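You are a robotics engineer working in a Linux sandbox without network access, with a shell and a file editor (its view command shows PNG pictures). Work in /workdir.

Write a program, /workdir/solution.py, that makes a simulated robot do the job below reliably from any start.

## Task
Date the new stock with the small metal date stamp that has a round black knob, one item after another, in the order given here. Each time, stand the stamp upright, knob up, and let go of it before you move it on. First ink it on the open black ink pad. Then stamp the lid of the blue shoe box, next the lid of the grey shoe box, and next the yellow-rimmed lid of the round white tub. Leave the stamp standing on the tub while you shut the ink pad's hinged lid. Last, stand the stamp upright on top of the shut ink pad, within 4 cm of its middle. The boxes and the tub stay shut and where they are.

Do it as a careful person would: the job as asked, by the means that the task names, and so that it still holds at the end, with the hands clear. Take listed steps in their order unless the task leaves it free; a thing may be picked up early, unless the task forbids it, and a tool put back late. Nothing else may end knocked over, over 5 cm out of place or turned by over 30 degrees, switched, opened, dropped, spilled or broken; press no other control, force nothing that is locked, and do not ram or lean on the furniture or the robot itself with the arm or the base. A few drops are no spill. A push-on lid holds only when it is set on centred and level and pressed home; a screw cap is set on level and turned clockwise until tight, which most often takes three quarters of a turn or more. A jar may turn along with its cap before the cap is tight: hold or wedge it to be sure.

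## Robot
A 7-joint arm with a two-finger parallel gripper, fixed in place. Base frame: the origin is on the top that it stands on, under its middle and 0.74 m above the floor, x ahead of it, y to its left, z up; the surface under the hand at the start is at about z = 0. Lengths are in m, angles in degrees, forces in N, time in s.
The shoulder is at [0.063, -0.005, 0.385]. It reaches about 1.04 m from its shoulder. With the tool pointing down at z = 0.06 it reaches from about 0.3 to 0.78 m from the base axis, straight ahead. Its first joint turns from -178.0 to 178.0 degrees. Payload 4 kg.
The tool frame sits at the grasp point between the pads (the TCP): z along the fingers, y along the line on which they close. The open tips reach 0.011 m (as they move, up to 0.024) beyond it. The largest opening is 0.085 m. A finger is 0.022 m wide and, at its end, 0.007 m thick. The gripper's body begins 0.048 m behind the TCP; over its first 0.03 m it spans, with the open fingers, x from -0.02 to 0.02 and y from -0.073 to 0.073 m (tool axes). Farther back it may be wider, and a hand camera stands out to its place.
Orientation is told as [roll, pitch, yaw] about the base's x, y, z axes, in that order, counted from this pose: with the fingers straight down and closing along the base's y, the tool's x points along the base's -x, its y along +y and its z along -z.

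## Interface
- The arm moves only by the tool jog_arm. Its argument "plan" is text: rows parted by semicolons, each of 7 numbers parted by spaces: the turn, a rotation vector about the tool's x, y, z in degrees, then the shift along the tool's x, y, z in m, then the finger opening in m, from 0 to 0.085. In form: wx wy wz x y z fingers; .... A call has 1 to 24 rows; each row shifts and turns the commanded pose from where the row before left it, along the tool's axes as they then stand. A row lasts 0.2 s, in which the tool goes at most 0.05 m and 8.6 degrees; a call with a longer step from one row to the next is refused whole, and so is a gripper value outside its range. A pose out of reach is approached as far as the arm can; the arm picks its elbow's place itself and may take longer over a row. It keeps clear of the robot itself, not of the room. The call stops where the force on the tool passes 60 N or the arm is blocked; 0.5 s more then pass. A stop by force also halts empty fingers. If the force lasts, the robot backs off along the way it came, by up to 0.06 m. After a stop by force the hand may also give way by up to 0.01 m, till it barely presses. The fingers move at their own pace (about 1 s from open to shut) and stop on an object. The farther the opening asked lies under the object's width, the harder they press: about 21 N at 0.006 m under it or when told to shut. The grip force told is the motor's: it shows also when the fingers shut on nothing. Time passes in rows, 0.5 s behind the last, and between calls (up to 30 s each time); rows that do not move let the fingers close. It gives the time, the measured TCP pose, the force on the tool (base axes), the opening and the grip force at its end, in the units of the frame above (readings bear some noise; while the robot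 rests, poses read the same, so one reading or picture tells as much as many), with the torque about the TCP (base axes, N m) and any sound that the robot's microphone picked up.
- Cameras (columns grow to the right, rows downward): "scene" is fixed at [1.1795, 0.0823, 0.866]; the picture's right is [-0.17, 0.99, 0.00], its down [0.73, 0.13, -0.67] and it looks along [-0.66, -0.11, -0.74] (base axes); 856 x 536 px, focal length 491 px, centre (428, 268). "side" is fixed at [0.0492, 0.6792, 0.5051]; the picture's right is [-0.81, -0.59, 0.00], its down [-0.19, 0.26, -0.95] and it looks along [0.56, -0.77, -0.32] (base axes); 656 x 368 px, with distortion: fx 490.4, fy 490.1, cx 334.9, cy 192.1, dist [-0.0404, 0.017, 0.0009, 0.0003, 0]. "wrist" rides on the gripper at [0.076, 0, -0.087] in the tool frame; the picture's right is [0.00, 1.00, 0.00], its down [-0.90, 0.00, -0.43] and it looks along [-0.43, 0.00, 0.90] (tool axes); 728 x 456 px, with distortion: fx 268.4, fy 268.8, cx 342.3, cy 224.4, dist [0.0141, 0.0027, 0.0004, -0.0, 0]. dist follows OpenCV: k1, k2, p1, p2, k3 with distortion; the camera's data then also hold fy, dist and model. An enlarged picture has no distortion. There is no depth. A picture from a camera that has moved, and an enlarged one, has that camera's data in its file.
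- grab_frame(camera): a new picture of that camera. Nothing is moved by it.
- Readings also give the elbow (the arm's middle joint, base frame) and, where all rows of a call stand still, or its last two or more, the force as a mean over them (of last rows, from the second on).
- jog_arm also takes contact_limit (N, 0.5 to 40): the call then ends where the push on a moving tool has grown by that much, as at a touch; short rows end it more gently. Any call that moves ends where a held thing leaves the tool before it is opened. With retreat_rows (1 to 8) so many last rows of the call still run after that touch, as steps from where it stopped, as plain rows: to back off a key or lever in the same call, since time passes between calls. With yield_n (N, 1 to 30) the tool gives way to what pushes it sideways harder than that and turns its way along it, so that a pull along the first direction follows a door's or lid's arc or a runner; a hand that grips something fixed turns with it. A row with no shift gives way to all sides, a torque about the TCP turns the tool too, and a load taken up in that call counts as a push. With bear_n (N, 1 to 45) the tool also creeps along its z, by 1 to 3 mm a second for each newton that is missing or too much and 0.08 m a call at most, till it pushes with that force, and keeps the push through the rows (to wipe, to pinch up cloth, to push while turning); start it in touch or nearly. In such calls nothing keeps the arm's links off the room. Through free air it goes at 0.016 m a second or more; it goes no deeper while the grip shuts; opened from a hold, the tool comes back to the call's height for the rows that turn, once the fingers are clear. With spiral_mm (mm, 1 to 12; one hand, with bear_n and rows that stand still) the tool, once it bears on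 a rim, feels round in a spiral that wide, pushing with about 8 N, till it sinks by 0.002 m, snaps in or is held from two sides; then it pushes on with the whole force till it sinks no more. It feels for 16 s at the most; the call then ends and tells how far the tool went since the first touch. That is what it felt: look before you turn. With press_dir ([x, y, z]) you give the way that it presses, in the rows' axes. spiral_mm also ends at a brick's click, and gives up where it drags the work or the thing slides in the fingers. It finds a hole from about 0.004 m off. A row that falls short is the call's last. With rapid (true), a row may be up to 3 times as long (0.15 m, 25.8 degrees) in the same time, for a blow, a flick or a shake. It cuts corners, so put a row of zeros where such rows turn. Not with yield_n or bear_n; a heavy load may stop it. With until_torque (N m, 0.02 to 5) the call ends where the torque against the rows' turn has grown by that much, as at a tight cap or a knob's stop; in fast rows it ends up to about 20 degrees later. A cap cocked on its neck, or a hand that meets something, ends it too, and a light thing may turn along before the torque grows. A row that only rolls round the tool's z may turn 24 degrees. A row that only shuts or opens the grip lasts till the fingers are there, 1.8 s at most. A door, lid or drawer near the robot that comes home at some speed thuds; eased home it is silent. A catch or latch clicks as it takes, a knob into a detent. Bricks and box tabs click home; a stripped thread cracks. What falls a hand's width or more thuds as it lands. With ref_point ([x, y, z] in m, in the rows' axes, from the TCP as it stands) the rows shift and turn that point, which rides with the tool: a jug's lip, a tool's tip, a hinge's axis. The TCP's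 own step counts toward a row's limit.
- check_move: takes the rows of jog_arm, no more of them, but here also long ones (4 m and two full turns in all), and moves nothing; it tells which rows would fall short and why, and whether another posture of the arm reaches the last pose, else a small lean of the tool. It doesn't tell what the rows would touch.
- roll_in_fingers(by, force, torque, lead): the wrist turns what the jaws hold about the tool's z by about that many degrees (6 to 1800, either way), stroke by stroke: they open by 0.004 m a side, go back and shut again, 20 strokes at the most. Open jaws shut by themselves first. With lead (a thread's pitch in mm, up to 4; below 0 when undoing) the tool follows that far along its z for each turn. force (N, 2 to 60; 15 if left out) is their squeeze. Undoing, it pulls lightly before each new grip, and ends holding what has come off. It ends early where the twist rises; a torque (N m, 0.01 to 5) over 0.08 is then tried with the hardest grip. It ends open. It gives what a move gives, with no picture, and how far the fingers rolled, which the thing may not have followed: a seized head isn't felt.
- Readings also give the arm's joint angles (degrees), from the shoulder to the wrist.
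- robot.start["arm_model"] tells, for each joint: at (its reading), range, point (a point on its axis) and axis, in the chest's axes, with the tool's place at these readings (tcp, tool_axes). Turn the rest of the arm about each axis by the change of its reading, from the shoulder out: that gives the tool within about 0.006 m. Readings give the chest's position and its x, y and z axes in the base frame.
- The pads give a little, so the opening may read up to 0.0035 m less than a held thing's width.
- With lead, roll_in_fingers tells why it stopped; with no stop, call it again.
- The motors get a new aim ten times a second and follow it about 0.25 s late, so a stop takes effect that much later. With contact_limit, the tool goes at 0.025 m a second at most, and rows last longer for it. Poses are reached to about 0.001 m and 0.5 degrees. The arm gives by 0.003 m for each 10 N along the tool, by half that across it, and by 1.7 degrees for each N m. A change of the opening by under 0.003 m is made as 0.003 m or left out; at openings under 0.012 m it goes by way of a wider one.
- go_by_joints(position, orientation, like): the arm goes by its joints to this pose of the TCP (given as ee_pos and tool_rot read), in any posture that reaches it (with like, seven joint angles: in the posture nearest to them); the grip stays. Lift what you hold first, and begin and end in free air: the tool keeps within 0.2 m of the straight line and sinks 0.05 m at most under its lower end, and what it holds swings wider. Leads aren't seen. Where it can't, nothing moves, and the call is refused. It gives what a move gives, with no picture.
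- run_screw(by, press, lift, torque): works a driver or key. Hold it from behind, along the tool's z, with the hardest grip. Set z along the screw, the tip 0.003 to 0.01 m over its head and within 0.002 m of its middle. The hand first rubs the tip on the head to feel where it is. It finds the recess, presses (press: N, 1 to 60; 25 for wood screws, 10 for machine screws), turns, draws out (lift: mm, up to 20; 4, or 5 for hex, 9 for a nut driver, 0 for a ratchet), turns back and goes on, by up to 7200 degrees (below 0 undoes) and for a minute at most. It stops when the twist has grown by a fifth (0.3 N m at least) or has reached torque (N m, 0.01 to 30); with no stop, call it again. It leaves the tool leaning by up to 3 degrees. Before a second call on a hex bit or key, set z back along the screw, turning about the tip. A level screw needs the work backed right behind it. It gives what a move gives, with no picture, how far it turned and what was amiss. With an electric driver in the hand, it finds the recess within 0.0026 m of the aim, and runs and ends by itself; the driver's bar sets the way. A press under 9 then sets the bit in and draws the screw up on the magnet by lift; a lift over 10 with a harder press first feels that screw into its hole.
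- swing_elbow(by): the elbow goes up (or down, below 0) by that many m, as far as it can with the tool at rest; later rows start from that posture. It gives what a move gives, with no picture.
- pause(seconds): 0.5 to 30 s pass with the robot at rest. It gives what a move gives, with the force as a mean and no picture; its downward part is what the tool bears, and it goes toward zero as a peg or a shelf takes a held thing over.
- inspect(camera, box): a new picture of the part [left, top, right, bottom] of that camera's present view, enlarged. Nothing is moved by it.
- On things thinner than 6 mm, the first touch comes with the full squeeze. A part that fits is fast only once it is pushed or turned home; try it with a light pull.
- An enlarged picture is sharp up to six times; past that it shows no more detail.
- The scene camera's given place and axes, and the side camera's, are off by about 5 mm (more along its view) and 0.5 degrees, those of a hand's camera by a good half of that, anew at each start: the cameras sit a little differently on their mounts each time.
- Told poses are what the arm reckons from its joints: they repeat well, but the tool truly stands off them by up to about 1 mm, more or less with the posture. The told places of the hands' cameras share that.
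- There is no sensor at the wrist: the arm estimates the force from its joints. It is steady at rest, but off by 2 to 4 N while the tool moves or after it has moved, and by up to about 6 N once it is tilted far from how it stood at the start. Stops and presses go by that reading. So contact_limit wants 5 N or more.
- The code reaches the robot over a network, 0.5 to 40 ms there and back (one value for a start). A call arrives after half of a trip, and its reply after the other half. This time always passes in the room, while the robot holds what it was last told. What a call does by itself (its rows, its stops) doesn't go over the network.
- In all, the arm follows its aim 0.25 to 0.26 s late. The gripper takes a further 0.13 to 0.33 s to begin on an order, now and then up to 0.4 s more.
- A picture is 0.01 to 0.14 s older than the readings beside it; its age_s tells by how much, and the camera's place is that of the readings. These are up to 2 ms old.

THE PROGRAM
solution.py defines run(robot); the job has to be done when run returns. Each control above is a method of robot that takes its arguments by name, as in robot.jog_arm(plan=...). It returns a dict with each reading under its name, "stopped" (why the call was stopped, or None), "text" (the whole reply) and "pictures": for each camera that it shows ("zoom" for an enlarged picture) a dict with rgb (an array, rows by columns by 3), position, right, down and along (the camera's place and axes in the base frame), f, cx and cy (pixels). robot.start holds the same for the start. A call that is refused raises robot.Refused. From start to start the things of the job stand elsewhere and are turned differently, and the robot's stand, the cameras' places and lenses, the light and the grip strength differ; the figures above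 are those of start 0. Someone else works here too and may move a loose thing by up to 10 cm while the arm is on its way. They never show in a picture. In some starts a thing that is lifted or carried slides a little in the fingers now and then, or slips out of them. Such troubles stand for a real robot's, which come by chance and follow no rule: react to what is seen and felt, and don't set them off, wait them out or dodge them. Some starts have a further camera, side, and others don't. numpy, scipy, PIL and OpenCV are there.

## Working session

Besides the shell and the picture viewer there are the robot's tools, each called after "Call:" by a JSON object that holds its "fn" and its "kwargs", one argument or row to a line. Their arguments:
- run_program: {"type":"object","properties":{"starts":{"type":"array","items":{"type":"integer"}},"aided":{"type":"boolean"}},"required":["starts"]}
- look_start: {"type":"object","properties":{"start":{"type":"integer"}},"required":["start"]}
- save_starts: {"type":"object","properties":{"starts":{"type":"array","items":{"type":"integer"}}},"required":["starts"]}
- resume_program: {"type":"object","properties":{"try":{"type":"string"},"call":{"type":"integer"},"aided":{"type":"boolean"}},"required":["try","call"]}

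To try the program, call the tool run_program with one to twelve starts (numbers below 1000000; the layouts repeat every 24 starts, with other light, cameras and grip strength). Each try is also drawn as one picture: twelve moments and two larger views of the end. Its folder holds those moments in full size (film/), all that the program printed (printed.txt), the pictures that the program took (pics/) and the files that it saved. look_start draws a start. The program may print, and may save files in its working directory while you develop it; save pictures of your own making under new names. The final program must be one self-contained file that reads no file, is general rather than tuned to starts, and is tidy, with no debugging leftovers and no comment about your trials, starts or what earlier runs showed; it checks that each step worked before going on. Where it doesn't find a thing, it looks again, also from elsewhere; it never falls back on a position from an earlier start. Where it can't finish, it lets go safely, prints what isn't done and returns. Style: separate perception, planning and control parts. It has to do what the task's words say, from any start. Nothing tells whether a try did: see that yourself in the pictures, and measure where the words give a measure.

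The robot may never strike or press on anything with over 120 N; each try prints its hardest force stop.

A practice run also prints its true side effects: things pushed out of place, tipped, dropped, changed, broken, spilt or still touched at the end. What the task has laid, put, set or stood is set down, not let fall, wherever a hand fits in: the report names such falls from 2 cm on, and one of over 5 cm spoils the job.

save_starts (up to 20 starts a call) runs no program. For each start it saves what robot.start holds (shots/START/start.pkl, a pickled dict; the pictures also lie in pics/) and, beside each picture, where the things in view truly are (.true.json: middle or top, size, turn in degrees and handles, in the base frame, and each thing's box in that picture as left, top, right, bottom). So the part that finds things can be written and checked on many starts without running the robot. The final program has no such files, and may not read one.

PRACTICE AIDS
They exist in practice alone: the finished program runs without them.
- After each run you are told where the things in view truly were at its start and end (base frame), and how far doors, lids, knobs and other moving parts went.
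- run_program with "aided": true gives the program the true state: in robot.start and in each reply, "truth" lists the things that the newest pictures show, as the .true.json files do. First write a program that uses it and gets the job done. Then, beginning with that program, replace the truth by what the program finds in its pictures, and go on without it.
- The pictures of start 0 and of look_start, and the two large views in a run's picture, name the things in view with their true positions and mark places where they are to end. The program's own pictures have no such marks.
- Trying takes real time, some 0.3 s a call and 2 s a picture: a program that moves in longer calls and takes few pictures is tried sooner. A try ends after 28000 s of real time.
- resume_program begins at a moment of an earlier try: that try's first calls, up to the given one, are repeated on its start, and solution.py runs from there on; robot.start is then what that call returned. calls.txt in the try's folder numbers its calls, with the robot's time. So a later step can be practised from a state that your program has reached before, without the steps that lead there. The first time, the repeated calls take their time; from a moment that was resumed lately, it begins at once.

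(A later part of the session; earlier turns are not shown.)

Call:
{"fn": "run_program", "kwargs": {
  "starts": [0,1,2,3,4,6,7,8,9,12,21,23],
  "aided": true
}}

```text
start 0: the program ran to its end; ended at 54 s after 31 calls; force stops 0; side effects: none; picture: runs/026_start0/film.png
truly, at the start (base frame, m): date stamp middle [0.336, -0.033, 0.041], turned 72.0 degrees; ink pad middle [0.565, 0.048, 0.007], turned -113.0 degrees; box lid middle [0.82, -0.303, 0.102], turned 180.0 degrees; box lid middle [0.4, -0.303, 0.102], turned 180.0 degrees; lid middle [0.792, 0.167, 0.106], turned 119.0 degrees; ink pad lid middle [0.615, 0.027, 0.04], turned to 110.1 degrees (shut 0.0, open 180.0)
truly, at the end (base frame, m): date stamp middle [0.336, -0.033, 0.041], turned 72.0 degrees; ink pad middle [0.565, 0.048, 0.007], turned -113.0 degrees; box lid middle [0.82, -0.303, 0.102], turned 180.0 degrees; box lid middle [0.4, -0.303, 0.102], turned 180.0 degrees; lid middle [0.792, 0.167, 0.106], turned 119.0 degrees; ink pad lid middle [0.565, 0.048, 0.014], turned to -0.0 degrees (shut 0.0, open 180.0); soda crystals tub middle [0.792, 0.167, 0.054], turned 119.0 degrees; shoe box middle [0.4, -0.303, 0.058], turned 180.0 degrees
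truly, parts that move: ink pad lid turns from 0 (shut) to 180 (open) degrees: 110.1 at the start, -0 to 110.1 on the way, -0 at the end
   mode (3, [-20, 20])
   way [0.66, 0.04, 0.16, 5.17, -10.0, 20.0] None lid 105
calls 31 pics 14 clock 54.1 cpu 12 {'take_stamp': 0, 'put_stamp': 0, 'push': 0, 'find': 0, 'shut_pad': 2, 'go_home': 1}

start 1: the program ran to its end; ended at 50 s after 29 calls; force stops 0; side effects: none; picture: runs/026_start1/film.png
truly, at the start (base frame, m): date stamp middle [0.367, -0.021, 0.041], turned 172.0 degrees; ink pad middle [0.459, 0.209, 0.007], turned 116.0 degrees; box lid middle [0.82, -0.277, 0.102], turned 180.0 degrees; box lid middle [0.4, -0.277, 0.102], turned 180.0 degrees; lid middle [0.677, -0.047, 0.106], turned 155.0 degrees; ink pad lid middle [0.41, 0.185, 0.04], turned to 110.1 degrees (shut 0.0, open 180.0); soda crystals tub middle [0.677, -0.047, 0.054], turned 155.0 degrees; shoe box middle [0.4, -0.277, 0.058], turned 180.0 degrees
truly, at the end (base frame, m): date stamp middle [0.367, -0.021, 0.041], turned 172.0 degrees; ink pad middle [0.459, 0.209, 0.007], turned 116.0 degrees; box lid middle [0.82, -0.277, 0.102], turned 180.0 degrees; box lid middle [0.4, -0.277, 0.102], turned 180.0 degrees; lid middle [0.677, -0.047, 0.106], turned 155.0 degrees; ink pad lid middle [0.459, 0.209, 0.014], turned to -0.0 degrees (shut 0.0, open 180.0); soda crystals tub middle [0.677, -0.047, 0.054], turned 155.0 degrees
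truly, parts that move: ink pad lid turns from 0 (shut) to 180 (open) degrees: 110.1 at the start, -0 to 110.1 on the way, -0 at the end
   mode (1, [0])
   way [0.38, 0.17, 0.17, 27.73, 0.0, 0.0] None lid 105
calls 29 pics 14 clock 50.3 cpu 12 {'take_stamp': 0, 'put_stamp': 0, 'push': 0, 'find': 0, 'shut_pad': 2, 'go_home': 1}

start 2: the program ran to its end; ended at 75 s after 37 calls; force stops 0; side effects: none; picture: runs/026_start2/film.png
truly, at the start (base frame, m): date stamp middle [0.411, 0.31, 0.041], turned -179.0 degrees; ink pad middle [0.438, 0.469, 0.007], turned -167.0 degrees; box lid middle [0.729, 0.418, 0.102], turned -135.0 degrees; box lid middle [0.432, 0.121, 0.102], turned -135.0 degrees; lid middle [0.702, 0.678, 0.106], turned -57.0 degrees; ink pad lid middle [0.45, 0.416, 0.04], turned to 110.1 degrees (shut 0.0, open 180.0)
truly, at the end (base frame, m): date stamp middle [0.411, 0.31, 0.041], turned -179.0 degrees; ink pad middle [0.438, 0.469, 0.007], turned -167.0 degrees; box lid middle [0.729, 0.418, 0.102], turned -135.0 degrees; box lid middle [0.432, 0.121, 0.102], turned -135.0 degrees; lid middle [0.702, 0.678, 0.106], turned -57.0 degrees; ink pad lid middle [0.438, 0.469, 0.014], turned to -0.0 degrees (shut 0.0, open 180.0); shoe box middle [0.432, 0.121, 0.058], turned -135.0 degrees; shoe box middle [0.729, 0.418, 0.058], turned -135.0 degrees; soda crystals tub middle [0.702, 0.678, 0.054], turned -57.0 degrees
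truly, parts that move: ink pad lid turns from 0 (shut) to 180 (open) degrees: 110.1 at the start, -0 to 110.1 on the way, -0 at the end
   mode (3, [-20, 20])
   way [0.49, 0.39, 0.16, -48.92, -10.0, 20.0] None lid 110
calls 37 pics 14 clock 75.4 cpu 13 {'take_stamp': 0, 'put_stamp': 0, 'push': 0, 'find': 0, 'shut_pad': 2, 'go_home': 1}

start 3: the program ran to its end; ended at 53 s after 29 calls; force stops 0; side effects: none; picture: runs/026_start3/film.png
truly, at the start (base frame, m): date stamp middle [0.344, 0.186, 0.041], turned 44.0 degrees; ink pad middle [0.454, -0.007, 0.007], turned -152.0 degrees; box lid middle [0.77, -0.271, 0.102], turned 180.0 degrees; box lid middle [0.35, -0.271, 0.102], turned 180.0 degrees; lid middle [0.874, 0.107, 0.106], turned -64.0 degrees; ink pad lid middle [0.479, -0.055, 0.04], turned to 110.1 degrees (shut 0.0, open 180.0); shoe box middle [0.35, -0.271, 0.058], turned 180.0 degrees; trail shoe middle [-0.019, -0.338, 0.278], turned -89.0 degrees; green-striped trainer middle [-0.018, -0.33, 0.447], turned -90.0 degrees; mesh trainer middle [-0.029, -0.338, 0.101], turned -89.0 degrees; knit trainer middle [-0.029, -0.345, 0.623], turned -88.0 degrees
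truly, at the end (base frame, m): date stamp middle [0.344, 0.186, 0.041], turned 44.0 degrees; ink pad middle [0.454, -0.007, 0.007], turned -152.0 degrees; box lid middle [0.77, -0.271, 0.102], turned 180.0 degrees; box lid middle [0.35, -0.271, 0.102], turned 180.0 degrees; lid middle [0.874, 0.107, 0.106], turned -64.0 degrees; ink pad lid middle [0.454, -0.007, 0.014], turned to -0.0 degrees (shut 0.0, open 180.0); shoe box middle [0.35, -0.271, 0.058], turned 180.0 degrees
truly, parts that move: ink pad lid turns from 0 (shut) to 180 (open) degrees: 110.1 at the start, -0 to 110.1 on the way, -0 at the end
   mode (1, [0])
   way [0.5, -0.09, 0.17, -61.85, -10.0, 0.0] None lid 105
calls 29 pics 14 clock 53.0 cpu 13 {'take_stamp': 0, 'put_stamp': 0, 'push': 0, 'find': 0, 'shut_pad': 2, 'go_home': 1}

start 4: the program ran to its end; ended at 59 s after 31 calls; force stops 0; side effects: none; picture: runs/026_start4/film.png
truly, at the start (base frame, m): date stamp middle [0.331, 0.026, 0.041], turned 80.0 degrees; ink pad middle [0.663, 0.068, 0.007], turned 24.0 degrees; box lid middle [0.82, -0.291, 0.102], turned -180.0 degrees; box lid middle [0.4, -0.291, 0.102], turned -180.0 degrees; lid middle [0.958, -0.027, 0.106], turned 14.0 degrees; ink pad lid middle [0.641, 0.118, 0.04], turned to 110.1 degrees (shut 0.0, open 180.0)
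truly, at the end (base frame, m): date stamp middle [0.331, 0.026, 0.041], turned 80.0 degrees; ink pad middle [0.663, 0.068, 0.007], turned 24.0 degrees; box lid middle [0.82, -0.291, 0.102], turned -180.0 degrees; box lid middle [0.4, -0.291, 0.102], turned -180.0 degrees; lid middle [0.958, -0.027, 0.106], turned 14.0 degrees; ink pad lid middle [0.663, 0.068, 0.014], turned to -0.0 degrees (shut 0.0, open 180.0); soda crystals tub middle [0.958, -0.027, 0.054], turned 14.0 degrees
truly, parts that move: ink pad lid turns from 0 (shut) to 180 (open) degrees: 110.1 at the start, -0 to 110.1 on the way, -0 at the end
   mode (3, [-20, 20])
   way [0.59, 0.13, 0.16, -73.15, 0.0, 20.0] None lid 105
calls 31 pics 14 clock 58.7 cpu 12 {'take_stamp': 0, 'put_stamp': 0, 'push': 0, 'find': 0, 'shut_pad': 2, 'go_home': 1}

start 6: the program ran to its end; ended at 53 s after 29 calls; force stops 0; side effects: none; picture: runs/026_start6/film.png
truly, at the start (base frame, m): date stamp middle [0.326, 0.24, 0.041], turned -114.0 degrees; ink pad middle [0.52, 0.215, 0.007], turned 164.0 degrees; box lid middle [0.82, -0.047, 0.102], turned 180.0 degrees; box lid middle [0.4, -0.047, 0.102], turned 180.0 degrees; lid middle [0.673, 0.187, 0.106], turned 69.0 degrees; ink pad lid middle [0.505, 0.162, 0.04], turned to 110.1 degrees (shut 0.0, open 180.0)
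truly, at the end (base frame, m): date stamp middle [0.326, 0.24, 0.041], turned -114.0 degrees; ink pad middle [0.52, 0.215, 0.007], turned 164.0 degrees; box lid middle [0.82, -0.047, 0.102], turned 180.0 degrees; box lid middle [0.4, -0.047, 0.102], turned 180.0 degrees; lid middle [0.673, 0.187, 0.106], turned 69.0 degrees; ink pad lid middle [0.52, 0.215, 0.014], turned to -0.0 degrees (shut 0.0, open 180.0); soda crystals tub middle [0.673, 0.187, 0.054], turned 69.0 degrees; shoe box middle [0.4, -0.047, 0.058], turned 180.0 degrees
truly, parts that move: ink pad lid turns from 0 (shut) to 180 (open) degrees: 110.1 at the start, -0 to 110.1 on the way, -0 at the end
   mode (1, [0])
   way [0.49, 0.13, 0.17, 54.7, 10.0, 0.0] None lid 105
calls 29 pics 14 clock 52.8 cpu 12 {'take_stamp': 0, 'put_stamp': 0, 'push': 0, 'find': 0, 'shut_pad': 2, 'go_home': 1}

start 7: the program ran to its end; ended at 60 s after 32 calls; force stops 0; side effects: none; picture: runs/026_start7/film.png
truly, at the start (base frame, m): date stamp middle [0.564, 0.419, 0.041], turned -131.0 degrees; ink pad middle [0.552, 0.07, 0.007], turned -3.0 degrees; box lid middle [0.294, -0.17, 0.102], turned 90.0 degrees; box lid middle [0.294, 0.25, 0.102], turned 90.0 degrees; lid middle [0.481, -0.089, 0.106], turned -23.0 degrees; ink pad lid middle [0.555, 0.124, 0.04], turned to 110.1 degrees (shut 0.0, open 180.0); green-striped trainer middle [0.07, 0.618, 0.447], turned 180.0 degrees; shoe box middle [0.294, 0.25, 0.058], turned 90.0 degrees; trail shoe middle [0.062, 0.619, 0.278], turned -179.0 degrees; green-striped trainer middle [0.069, 0.731, 0.446], turned 179.0 degrees; knit trainer middle [0.055, 0.628, 0.623], turned -178.0 degrees; trail shoe middle [0.06, 0.731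, 0.277], turned 179.0 degrees; mesh trainer middle [0.062, 0.629, 0.101], turned -179.0 degrees
truly, at the end (base frame, m): date stamp middle [0.564, 0.419, 0.041], turned -131.0 degrees; ink pad middle [0.552, 0.07, 0.007], turned -3.0 degrees; box lid middle [0.294, -0.17, 0.102], turned 90.0 degrees; box lid middle [0.294, 0.25, 0.102], turned 90.0 degrees; lid middle [0.481, -0.089, 0.106], turned -23.0 degrees; ink pad lid middle [0.552, 0.07, 0.014], turned to -0.0 degrees (shut 0.0, open 180.0); soda crystals tub middle [0.481, -0.089, 0.054], turned -23.0 degrees; shoe box middle [0.294, 0.25, 0.058], turned 90.0 degrees; shoe box middle [0.294, -0.17, 0.058], turned 90.0 degrees
truly, parts that move: ink pad lid turns from 0 (shut) to 180 (open) degrees: 110.1 at the start, -0 to 110.1 on the way, -0 at the end
   mode (3, [-20, 20])
   way [0.52, 0.16, 0.16, -61.73, 10.0, -20.0] None lid 107
calls 32 pics 14 clock 59.8 cpu 13 {'take_stamp': 0, 'put_stamp': 0, 'push': 0, 'find': 0, 'shut_pad': 2, 'go_home': 1}

start 8: the program ran to its end; ended at 88 s after 52 calls; force stops 0; side effects: none; picture: runs/026_start8/film.png
truly, at the start (base frame, m): date stamp middle [0.353, 0.17, 0.041], turned 125.0 degrees; ink pad middle [0.613, 0.08, 0.007], turned -47.0 degrees; box lid middle [0.87, -0.116, 0.102], turned 180.0 degrees; box lid middle [0.45, -0.116, 0.102], turned 180.0 degrees; lid middle [0.964, 0.131, 0.106], turned 42.0 degrees; ink pad lid middle [0.653, 0.117, 0.04], turned to 110.1 degrees (shut 0.0, open 180.0); shoe box middle [0.45, -0.116, 0.058], turned 180.0 degrees; green-striped trainer middle [0.082, -0.331, 0.447], turned -90.0 degrees; trail shoe middle [0.081, -0.338, 0.278], turned -89.0 degrees
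truly, at the end (base frame, m): date stamp middle [0.353, 0.17, 0.041], turned 125.0 degrees; ink pad middle [0.614, 0.081, 0.007], turned -46.0 degrees; box lid middle [0.87, -0.116, 0.102], turned 180.0 degrees; box lid middle [0.45, -0.116, 0.102], turned 180.0 degrees; lid middle [0.964, 0.131, 0.106], turned 42.0 degrees; ink pad lid middle [0.614, 0.081, 0.014], turned to -0.0 degrees (shut 0.0, open 180.0); shoe box middle [0.45, -0.116, 0.058], turned 180.0 degrees; shoe box middle [0.87, -0.116, 0.058], turned 180.0 degrees; soda crystals tub middle [0.964, 0.131, 0.054], turned 42.0 degrees
truly, parts that move: ink pad lid turns from 0 (shut) to 180 (open) degrees: 110.1 at the start, -0 to 110.1 on the way, -0 at the end
   mode rim
   way [0.56, 0.1, 0.14, 43.38, 38.94, 0.0] 91.06370153591769 lid 111
   way [0.67, 0.14, 0.16, 38.14, -10.0, 0.0] None lid 91
calls 52 pics 18 clock 87.7 cpu 15 {'take_stamp': 0, 'put_stamp': 0, 'push': 0, 'find': 0, 'shut_pad': 3, 'go_home': 1}

start 9: the program ran to its end; ended at 59 s after 33 calls; force stops 0; side effects: none; picture: runs/026_start9/film.png
truly, at the start (base frame, m): date stamp middle [0.356, 0.154, 0.041], turned 137.0 degrees; ink pad middle [0.645, 0.058, 0.007], turned -102.0 degrees; box lid middle [0.82, -0.128, 0.102], turned 180.0 degrees; box lid middle [0.4, -0.128, 0.102], turned 180.0 degrees; lid middle [0.862, 0.121, 0.106], turned 81.0 degrees; ink pad lid middle [0.698, 0.046, 0.04], turned to 110.1 degrees (shut 0.0, open 180.0); shoe box middle [0.4, -0.128, 0.058], turned 180.0 degrees
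truly, at the end (base frame, m): date stamp middle [0.356, 0.154, 0.041], turned 137.0 degrees; ink pad middle [0.645, 0.058, 0.007], turned -102.0 degrees; box lid middle [0.82, -0.128, 0.102], turned 180.0 degrees; box lid middle [0.4, -0.128, 0.102], turned 180.0 degrees; lid middle [0.862, 0.121, 0.106], turned 81.0 degrees; ink pad lid middle [0.645, 0.058, 0.014], turned to -0.0 degrees (shut 0.0, open 180.0); shoe box middle [0.4, -0.128, 0.058], turned 180.0 degrees; soda crystals tub middle [0.862, 0.121, 0.054], turned 81.0 degrees; shoe box middle [0.82, -0.128, 0.058], turned 180.0 degrees
truly, parts that move: ink pad lid turns from 0 (shut) to 180 (open) degrees: 110.1 at the start, -0 to 110.1 on the way, -0 at the end
   mode (3, [-20, 20])
   way [0.74, 0.07, 0.16, 5.5, 0.0, 20.0] None lid 109
calls 33 pics 14 clock 59.3 cpu 12 {'take_stamp': 0, 'put_stamp': 0, 'push': 0, 'find': 0, 'shut_pad': 2, 'go_home': 1}

start 12: the program ran to its end; ended at 55 s after 30 calls; force stops 0; side effects: none; picture: runs/026_start12/film.png
truly, at the start (base frame, m): date stamp middle [0.351, -0.098, 0.041], turned 19.0 degrees; ink pad middle [0.455, -0.035, 0.007], turned -88.0 degrees; box lid middle [0.861, -0.27, 0.102], turned 180.0 degrees; box lid middle [0.441, -0.27, 0.102], turned 180.0 degrees; lid middle [0.918, -0.018, 0.106], turned 59.0 degrees; ink pad lid middle [0.509, -0.033, 0.04], turned to 110.1 degrees (shut 0.0, open 180.0)
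truly, at the end (base frame, m): date stamp middle [0.351, -0.098, 0.041], turned 19.0 degrees; ink pad middle [0.455, -0.035, 0.007], turned -88.0 degrees; box lid middle [0.861, -0.27, 0.102], turned 180.0 degrees; box lid middle [0.441, -0.27, 0.102], turned 180.0 degrees; lid middle [0.918, -0.018, 0.106], turned 59.0 degrees; ink pad lid middle [0.455, -0.035, 0.014], turned to -0.0 degrees (shut 0.0, open 180.0); shoe box middle [0.441, -0.27, 0.058], turned 180.0 degrees
truly, parts that move: ink pad lid turns from 0 (shut) to 180 (open) degrees: 110.1 at the start, -0 to 110.1 on the way, -0 at the end
   mode (3, [-20, 20])
   way [0.54, 0.01, 0.16, -15.05, -10.0, -20.0] None lid 110
calls 30 pics 14 clock 55.4 cpu 13 {'take_stamp': 0, 'put_stamp': 0, 'push': 0, 'find': 0, 'shut_pad': 2, 'go_home': 1}

start 21: the program ran to its end; ended at 53 s after 30 calls; force stops 0; side effects: none; picture: runs/026_start21/film.png
truly, at the start (base frame, m): date stamp middle [0.422, 0.406, 0.041], turned -155.0 degrees; ink pad middle [0.473, 0.092, 0.007], turned 132.0 degrees; box lid middle [0.278, -0.17, 0.102], turned 90.0 degrees; box lid middle [0.278, 0.25, 0.102], turned 90.0 degrees; lid middle [0.495, -0.218, 0.106], turned 16.0 degrees; ink pad lid middle [0.433, 0.056, 0.04], turned to 110.1 degrees (shut 0.0, open 180.0); shoe box middle [0.278, 0.25, 0.058], turned 90.0 degrees
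truly, at the end (base frame, m): date stamp middle [0.422, 0.406, 0.041], turned -155.0 degrees; ink pad middle [0.473, 0.092, 0.007], turned 132.0 degrees; box lid middle [0.278, -0.17, 0.102], turned 90.0 degrees; box lid middle [0.278, 0.25, 0.102], turned 90.0 degrees; lid middle [0.495, -0.218, 0.106], turned 16.0 degrees; ink pad lid middle [0.473, 0.092, 0.014], turned to -0.0 degrees (shut 0.0, open 180.0); shoe box middle [0.278, 0.25, 0.058], turned 90.0 degrees; soda crystals tub middle [0.495, -0.218, 0.054], turned 16.0 degrees; shoe box middle [0.278, -0.17, 0.058], turned 90.0 degrees
truly, parts that move: ink pad lid turns from 0 (shut) to 180 (open) degrees: 110.1 at the start, -0 to 110.1 on the way, -0 at the end
   mode (1, [0])
   way [0.41, 0.03, 0.16, 32.44, 0.0, 0.0] None lid 108
calls 30 pics 14 clock 52.7 cpu 13 {'take_stamp': 0, 'put_stamp': 0, 'push': 0, 'find': 0, 'shut_pad': 2, 'go_home': 1}

start 23: the program ran to its end; ended at 55 s after 33 calls; force stops 0; side effects: none; picture: runs/026_start23/film.png
truly, at the start (base frame, m): date stamp middle [0.329, 0.176, 0.041], turned -8.0 degrees; ink pad middle [0.59, 0.54, 0.007], turned -152.0 degrees; box lid middle [0.769, 0.387, 0.102], turned -135.0 degrees; box lid middle [0.472, 0.09, 0.102], turned -135.0 degrees; lid middle [0.71, 0.711, 0.106], turned 13.0 degrees; ink pad lid middle [0.615, 0.492, 0.04], turned to 110.1 degrees (shut 0.0, open 180.0)
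truly, at the end (base frame, m): date stamp middle [0.329, 0.176, 0.041], turned -8.0 degrees; ink pad middle [0.59, 0.54, 0.007], turned -152.0 degrees; box lid middle [0.769, 0.387, 0.102], turned -135.0 degrees; box lid middle [0.472, 0.09, 0.102], turned -135.0 degrees; lid middle [0.71, 0.711, 0.106], turned 13.0 degrees; ink pad lid middle [0.59, 0.54, 0.014], turned to -0.0 degrees (shut 0.0, open 180.0); shoe box middle [0.769, 0.387, 0.058], turned -135.0 degrees; soda crystals tub middle [0.71, 0.711, 0.054], turned 13.0 degrees
truly, parts that move: ink pad lid turns from 0 (shut) to 180 (open) degrees: 110.1 at the start, -0 to 110.1 on the way, -0 at the end
   mode (1, [0])
   way [0.63, 0.46, 0.16, 45.65, 10.0, 0.0] None lid 111
calls 33 pics 14 clock 54.9 cpu 12 {'take_stamp': 0, 'put_stamp': 0, 'push': 0, 'find': 0, 'shut_pad': 2, 'go_home': 1}
```

```bash
cd /workdir; ls; ls dev src; wc -l src/*.py; cat dev/build.sh; awk 'length>100' src/*.py
```

```text
__pycache__
dev
pics
runs
shots
solution.py
src
start0
dev:
aided_job.py
base.py
build.sh
camfit.py
case.py
common.py
contact.py
d1.py
d2.py
d3.py
d4.py
drop.py
ed.py
findset.py
fingerfit.py
flat.py
g2.py
grid.py
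kd.py
lg.sh
lib.py
lidtest.py
lying.py
lying_case.py
nullfit.py
offline_plan.py
padrecs.py
padtest.py
probe_flip.py
recs.py
s.png
seed.py
sheet.py
sheet0.png
sheet1.png
sheet10.png
sheet2.png
sheet3.png
sl.sh
stampset.py
synth.py
t1.py
t2.py
t3.py
t4.py
t5.py
t6.py
tap.py
test_drag.py
tubcase.py
unused.py
v1.py
vis.py
why.py

src:
1_basics.py
2a_engine.py
2b_search.py
3_planning.py
4_control.py
5_job.py
  356 src/1_basics.py
  236 src/2a_engine.py
  383 src/2b_search.py
  645 src/3_planning.py
  147 src/4_control.py
  339 src/5_job.py
 2106 total
cd /workdir; cat src/1_basics.py src/2a_engine.py src/2b_search.py src/3_planning.py src/4_control.py src/5_job.py > ${OUT:-solution.py}; for f in "$@"; do cat $f >> ${OUT:-solution.py}; done
```

```bash
cd /workdir; cat src/5_job.py
```

```text
# ======================================================================================
# The job
# ======================================================================================

ROUNDS_PER_STEP = 30
KINDS = (BlueBox, GreyBox, Tub, Pad, Stamp)


def has_moved(before, after):
    """Whether a thing is too far from where it was thought to be to go on with a plan for it."""
    marks, allowed = LOOKS[type(before)].marks, 0.02
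    if isinstance(before, Stamp):
        marks, allowed = np.outer([KNOB_HEIGHT, 0.03], UP), 0.007
    return np.linalg.norm(after.point(marks) - before.point(marks), axis=1).max() > allowed


class Job:
    def __init__(self, robot):
        self.kinematics = Kinematics(robot.start)
        self.arm = Arm(robot, self.kinematics)
        self.eyes = Eyes(robot, self.arm)
        self.things = self.eyes.things
        self.planner = Planner(self.kinematics, self.things, self.eyes.room)
        self.last_stamp = None
        self.bad_landings = 0

    def steps(self):
        """Each step's name, and one round of work on it that tells whether it is done."""
        return [("find the things", self.survey),
                ("ink the stamp", self.ink_stamp),
                ("stamp the blue box", lambda: self.stand_stamp_on(BlueBox)),
                ("stamp the grey box", lambda: self.stand_stamp_on(GreyBox)),
                ("stamp the tub", lambda: self.stand_stamp_on(Tub)),
                ("shut the ink pad", self.shut_pad),
                ("stand the stamp on the shut pad", lambda: self.stand_stamp_on(Pad))]

    def persist(self, work):
        """Repeat a round of work, recovering from setbacks, until it tells that it is done."""
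        for _ in range(ROUNDS_PER_STEP):
            try:
                if work():
                    return
                reason = "it did not work out"
            except Setback as setback:
                reason = str(setback)
                self.planner.mishaps.append(self.arm.aim)
                self.recover()
        raise Unfinished(reason)

    # ---- getting about

    def travel(self, goal):
        """Go to a pose by a clear way; False, without moving, if the arm has none."""
        arm = self.arm
        route = self.planner.route(arm.frame, arm.posture, goal, arm.opening, arm.grip)
        if route:
            arm.travel(route)
        return bool(route)

    def travel_for(self, options, start_of=lambda pose: pose):
        """Go to the start of the first option to which there is a way, and give that option."""
        for option in options:
            if self.travel(start_of(option)):
                return option
        self.go_home()
        raise Setback("there is no way to reach it")

    def go_home(self, turn=0.0):
        """Go high over the middle of the things."""
        arm = self.arm
        places = [thing.origin for thing in self.things.values() if not isinstance(thing, Box)]
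        home = self.planner.home(self.kinematics.bearing(np.mean(places or [arm.pose[:3]], axis=0))
                                 + turn)
        if not self.travel(home):
            arm.shift(max(0.3 - arm.pose[2], 0.0) * UP)
            arm.shift(home[:3] - arm.pose[:3])
            arm.take_posture(self.kinematics.postures(frame_of(home)))

    def recover(self):
        """After a setback: note a lost stamp, and take the hand clear of what it is near."""
        arm = self.arm
        if arm.grip:
            if arm.holds(arm.grip.hold):
                with suppress(Setback):
                    arm.shift(0.04 * UP, contact_limit=BUMP_FORCE)
                    return
            self.last_stamp = arm.grip.stamp.placed_in(arm.frame)
            arm.set_fingers(arm.grip.hold.opening)
            arm.rest(1.5)
        if arm.pose[2] < 0.25:
            arm.back_off(0.06)
        arm.set_fingers(READY_OPENING)

    # ---- looking

    def survey(self):
        """Find all five things, from more places if need be, and measure the ink pad."""
        for turn in (0.0, 25.0, -25.0):
            self.go_home(turn)
            self.eyes.discover(self.eyes.all_views())
            self.eyes.review("wrist")
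            missing = [kind.label for kind in KINDS if kind not in self.things]
            if not missing:
                self.planner.note_table()
                self.inspect_pad()
                return True
        raise Unfinished("not found: " + ", ".join(missing))

    def examine(self, candidate):
        """Measure a thing from close by, from several sides if need be: (confidence, thing)."""
        best = 0.0, candidate
        distance = 0.21 + (LOOKS[type(candidate)].extent - LOOKS[Stamp].extent)
        for pose in self.planner.viewpoints(candidate, distance, 3):
            if best[0] < SURE and self.travel(pose):
                guess = best[1] if best[0] > LIKELY else candidate
                best = ranked([best, self.eyes.measure(guess)])[0]
        return best

    def find(self, last):
        """Look for a thing where it was last, then farther off, from one place after another."""
        kind = type(last)
        if not self.arm.grip:
            self.arm.set_fingers(WIDE_OPEN)
        below = replace(last, origin=last.origin * [1.0, 1.0, 0.0])
        rounds = [(pose, near(last, 0.3)) for pose in self.planner.viewpoints(below, 0.42, 3)]
        rounds += [(pose, self.eyes.within_reach) for thing in self.things.values()
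                   for pose in self.planner.viewpoints(thing, 0.42, 1)]
        examined = []
        for pose, allowed in rounds:
            self.travel(pose)
            views = [self.eyes.review("wrist"), *map(self.eyes.view, self.eyes.fixed_cameras)]
            for _, candidate in self.eyes.candidates(last, views, allowed, 6)[:4]:
                if all(level_distance(middle_of(candidate), middle_of(other)) > 0.04
                       for _, other in examined):
                    examined.append(self.examine(candidate))
                    if examined[-1][0] > SURE:
                        break
            if examined and ranked(examined)[0][0] > LIKELY:
                self.things[kind] = ranked(examined)[0][1]
                return
        raise Unfinished(f"the {kind.label} is nowhere to be seen")

    def locate(self, kind):
        """Measure a thing from where the hand is or, failing that, search for it."""
        known = self.things[kind]
        if not self.eyes.sight(kind):
            if kind is Stamp:
                self.last_stamp = self.things.pop(Stamp)
            self.find(known)

    def still_there(self, kind):
        """Measure a thing anew; True, with the hand as it was, if the plan for it still holds."""
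        before, pose, opening = self.things[kind], self.arm.pose, self.arm.opening
        if self.planner.sees(pose, before):
            self.locate(kind)
        if has_moved(before, self.things[kind]):
            return False
        if not self.arm.is_at(frame_of(pose)):
            self.travel_for([pose])
        if not self.arm.grip:
            self.arm.set_fingers(opening)
        return True

    def inspect_pad(self):
        self.travel_for(self.planner.viewpoints(self.things[Pad], 0.27, 4))
        self.locate(Pad)
        self.eyes.measure_lid()

    # ---- the stamp

    def ink_stamp(self):
        if self.things[Pad].shut:
            self.inspect_pad()
            raise Setback("the ink pad is not open")
        return self.stand_stamp_on(Pad) and not self.things[Pad].shut

    def stand_stamp_on(self, kind):
        if not self.arm.grip:
            self.take_stamp(kind)
        return bool(self.arm.grip) and self.put_stamp(kind)

    def take_stamp(self, kind):
        """Take the stamp, or push it to where that can be done."""
        arm = self.arm
        if Stamp not in self.things:
            self.find(self.last_stamp)
        self.eyes.review("scene")
        arm.set_fingers(READY_OPENING)
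        planned_for = self.things[Stamp]
        try:
            move = self.travel_for(self.planner.picks(kind, arm.pose),
                                   lambda move: backed_off(move.pose, LOOK_DISTANCE))
        except Setback:
            self.last_stamp = self.things.pop(Stamp)
            raise
        if not self.still_there(Stamp):
            return
        stamp = self.last_stamp = self.things[Stamp]
        part = (move.hold.height if move.hold else 0.03) * UP
        pose = shifted(move.pose, stamp.point(part) - planned_for.point(part))
        arm.set_fingers(move.hold.opening if move.hold else 0.0)
        arm.move([backed_off(pose, 0.04)], 0.02)
        del self.things[Stamp]
        arm.move([pose], 0.005, contact_limit=BUMP_FORCE)
        if move.hold:
            self.grasp(Grip.at(pose, move.hold, stamp))
        else:
            self.push(move)

    def grasp(self, grip):
        arm = self.arm
        arm.set_fingers(0.0)
        if not arm.holds(grip.hold):
            arm.set_fingers(grip.hold.opening)
            raise Setback("the fingers missed the stamp")
        arm.grip, self.bad_landings = grip, 0
        if not self.last_stamp.upright:
            arm.shift(self.planner.way_out(arm.frame, grip), 0.005, contact_limit=BUMP_FORCE)

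    def push(self, move):
        arm = self.arm
        self.planner.pushes_tried.append((self.last_stamp.body, unit(move.push)))
        self.planner.mishaps += [move.pose] * 2
        start = arm.frame.origin
        arm.shift(move.push, 0.005, contact_limit=TOUCH_FORCE)
        self.last_stamp = self.last_stamp.moved(arm.frame.origin - start)
        arm.shift(-0.01 * unit(move.push))
        arm.back_off(LOOK_DISTANCE)

    def put_stamp(self, kind):
        """Put the held stamp on the target, or at a stopover; True if it stands on the target.
        One that keeps landing amiss has turned in the fingers, and is put down to be retaken."""
        arm = self.arm
        moves = self.planner.placings(arm.grip, kind if self.bad_landings < 2 else None, arm.pose)
        options = ((move, stop) for move in moves for stop in self.first_stops(move, kind))
        move, _ = self.travel_for(options, lambda option: option[1])
        place = move.pose
        if move.on_target:
            planned_for = self.things[kind]
            self.locate(kind)
            shift = self.things[kind].origin - planned_for.origin
            if np.linalg.norm(shift) > 0.02:
                return False
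            place = shifted(place, shift)
            self.travel_for([shifted(place, HOVER_HEIGHT * UP)])
        self.set_down(place, 0.010 if move.on_target else 0.05)
        if self.planner.sees(arm.pose, self.things[Stamp]):
            self.locate(Stamp)
        self.eyes.review("wrist")
        return move.on_target and self.things[kind].bears(self.things[Stamp])

    def first_stops(self, move, kind):
        if move.on_target:
            return self.planner.lookouts(move.pose, self.arm.grip, self.things[kind])
        return [shifted(move.pose, STOPOVER_HOVER * UP)]

    def set_down(self, place, overshoot):
        """Lower the stamp until it bears on something, and let go. It touches early where it has
        slid down in the fingers; that counts once a second touch agrees."""
        arm, grip = self.arm, self.arm.grip
        touched = arm.touch_down(arm.pose[2] - place[2] + overshoot)
        if touched and arm.pose[2] > place[2] + 0.008:
            touched = arm.shift(0.006 * UP) and arm.touch_down(0.014, 0.002)
        if not touched:
            self.bad_landings += 1
            raise Setback("the stamp did not come to rest where it should")
        self.things[Stamp] = grip.stamp.placed_in(frame_of(place))
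        arm.set_fingers(grip.hold.opening)
        arm.move([backed_off(arm.pose, LOOK_DISTANCE)], 0.02)

    # ---- the lid

    def shut_pad(self):
        arm = self.arm
        self.eyes.review("scene")
        self.inspect_pad()
        pad = self.things[Pad]
        if pad.shut:
            return True
        arm.set_fingers(READY_OPENING)
        move = self.travel_for(self.planner.lid_ways(arm.pose), lambda move: move.path[0])
        if self.still_there(Pad):
            path = shifted(move.path[1:], self.things[Pad].origin - pad.origin)
            if move.pull_to:
                self.pull_lid(path, move.pull_to)
            else:
                self.push_lid(path)
            arm.set_fingers(READY_OPENING)
        return False

    def pull_lid(self, path, angle):
        arm = self.arm
        arm.set_fingers(RIM_OPENING)
        arm.move(path[:2], 0.005, contact_limit=BUMP_FORCE)
        arm.set_fingers(0.0)
        arm.follow(map(frame_of, path[2:]), 0.005, contact_limit=BUMP_FORCE)
        arm.set_fingers(RIM_OPENING)
        self.things[Pad] = replace(self.things[Pad], lid_angle=angle)
        arm.back_off(0.06)

    def push_lid(self, path):
        arm = self.arm
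        arm.set_fingers(0.0)
        arm.move(path, 0.005, contact_limit=BUMP_FORCE)
        arm.touch_down(0.020, 0.001)
        self.things[Pad] = replace(self.things[Pad], lid_angle=0.0)
        arm.move([shifted(arm.pose, 0.08 * UP)], 0.02)

    # ---- the end

    def empty_hand(self):
        if self.arm.grip:
            self.put_stamp(None)
        return not self.arm.grip

    def withdraw(self):
        """Put down what is still held, and take the hand clear."""
        arm = self.arm
        with suppress(Unfinished, Setback):
            self.persist(self.empty_hand)
        if arm.grip:
            with suppress(Setback):
                arm.touch_down(arm.pose[2])
            arm.set_fingers(arm.grip.hold.opening)
            arm.back_off(LOOK_DISTANCE)
        arm.shift(0.08 * UP)


def run(robot):
    job = Job(robot)
    steps = job.steps()
    try:
        while steps:
            job.persist(steps[0][1])
            steps.pop(0)
    except Exception as reason:
        print(f"Not done: {', '.join(name for name, _ in steps)} ({reason}).")
    with suppress(Setback, robot.Refused):
        job.withdraw()
```

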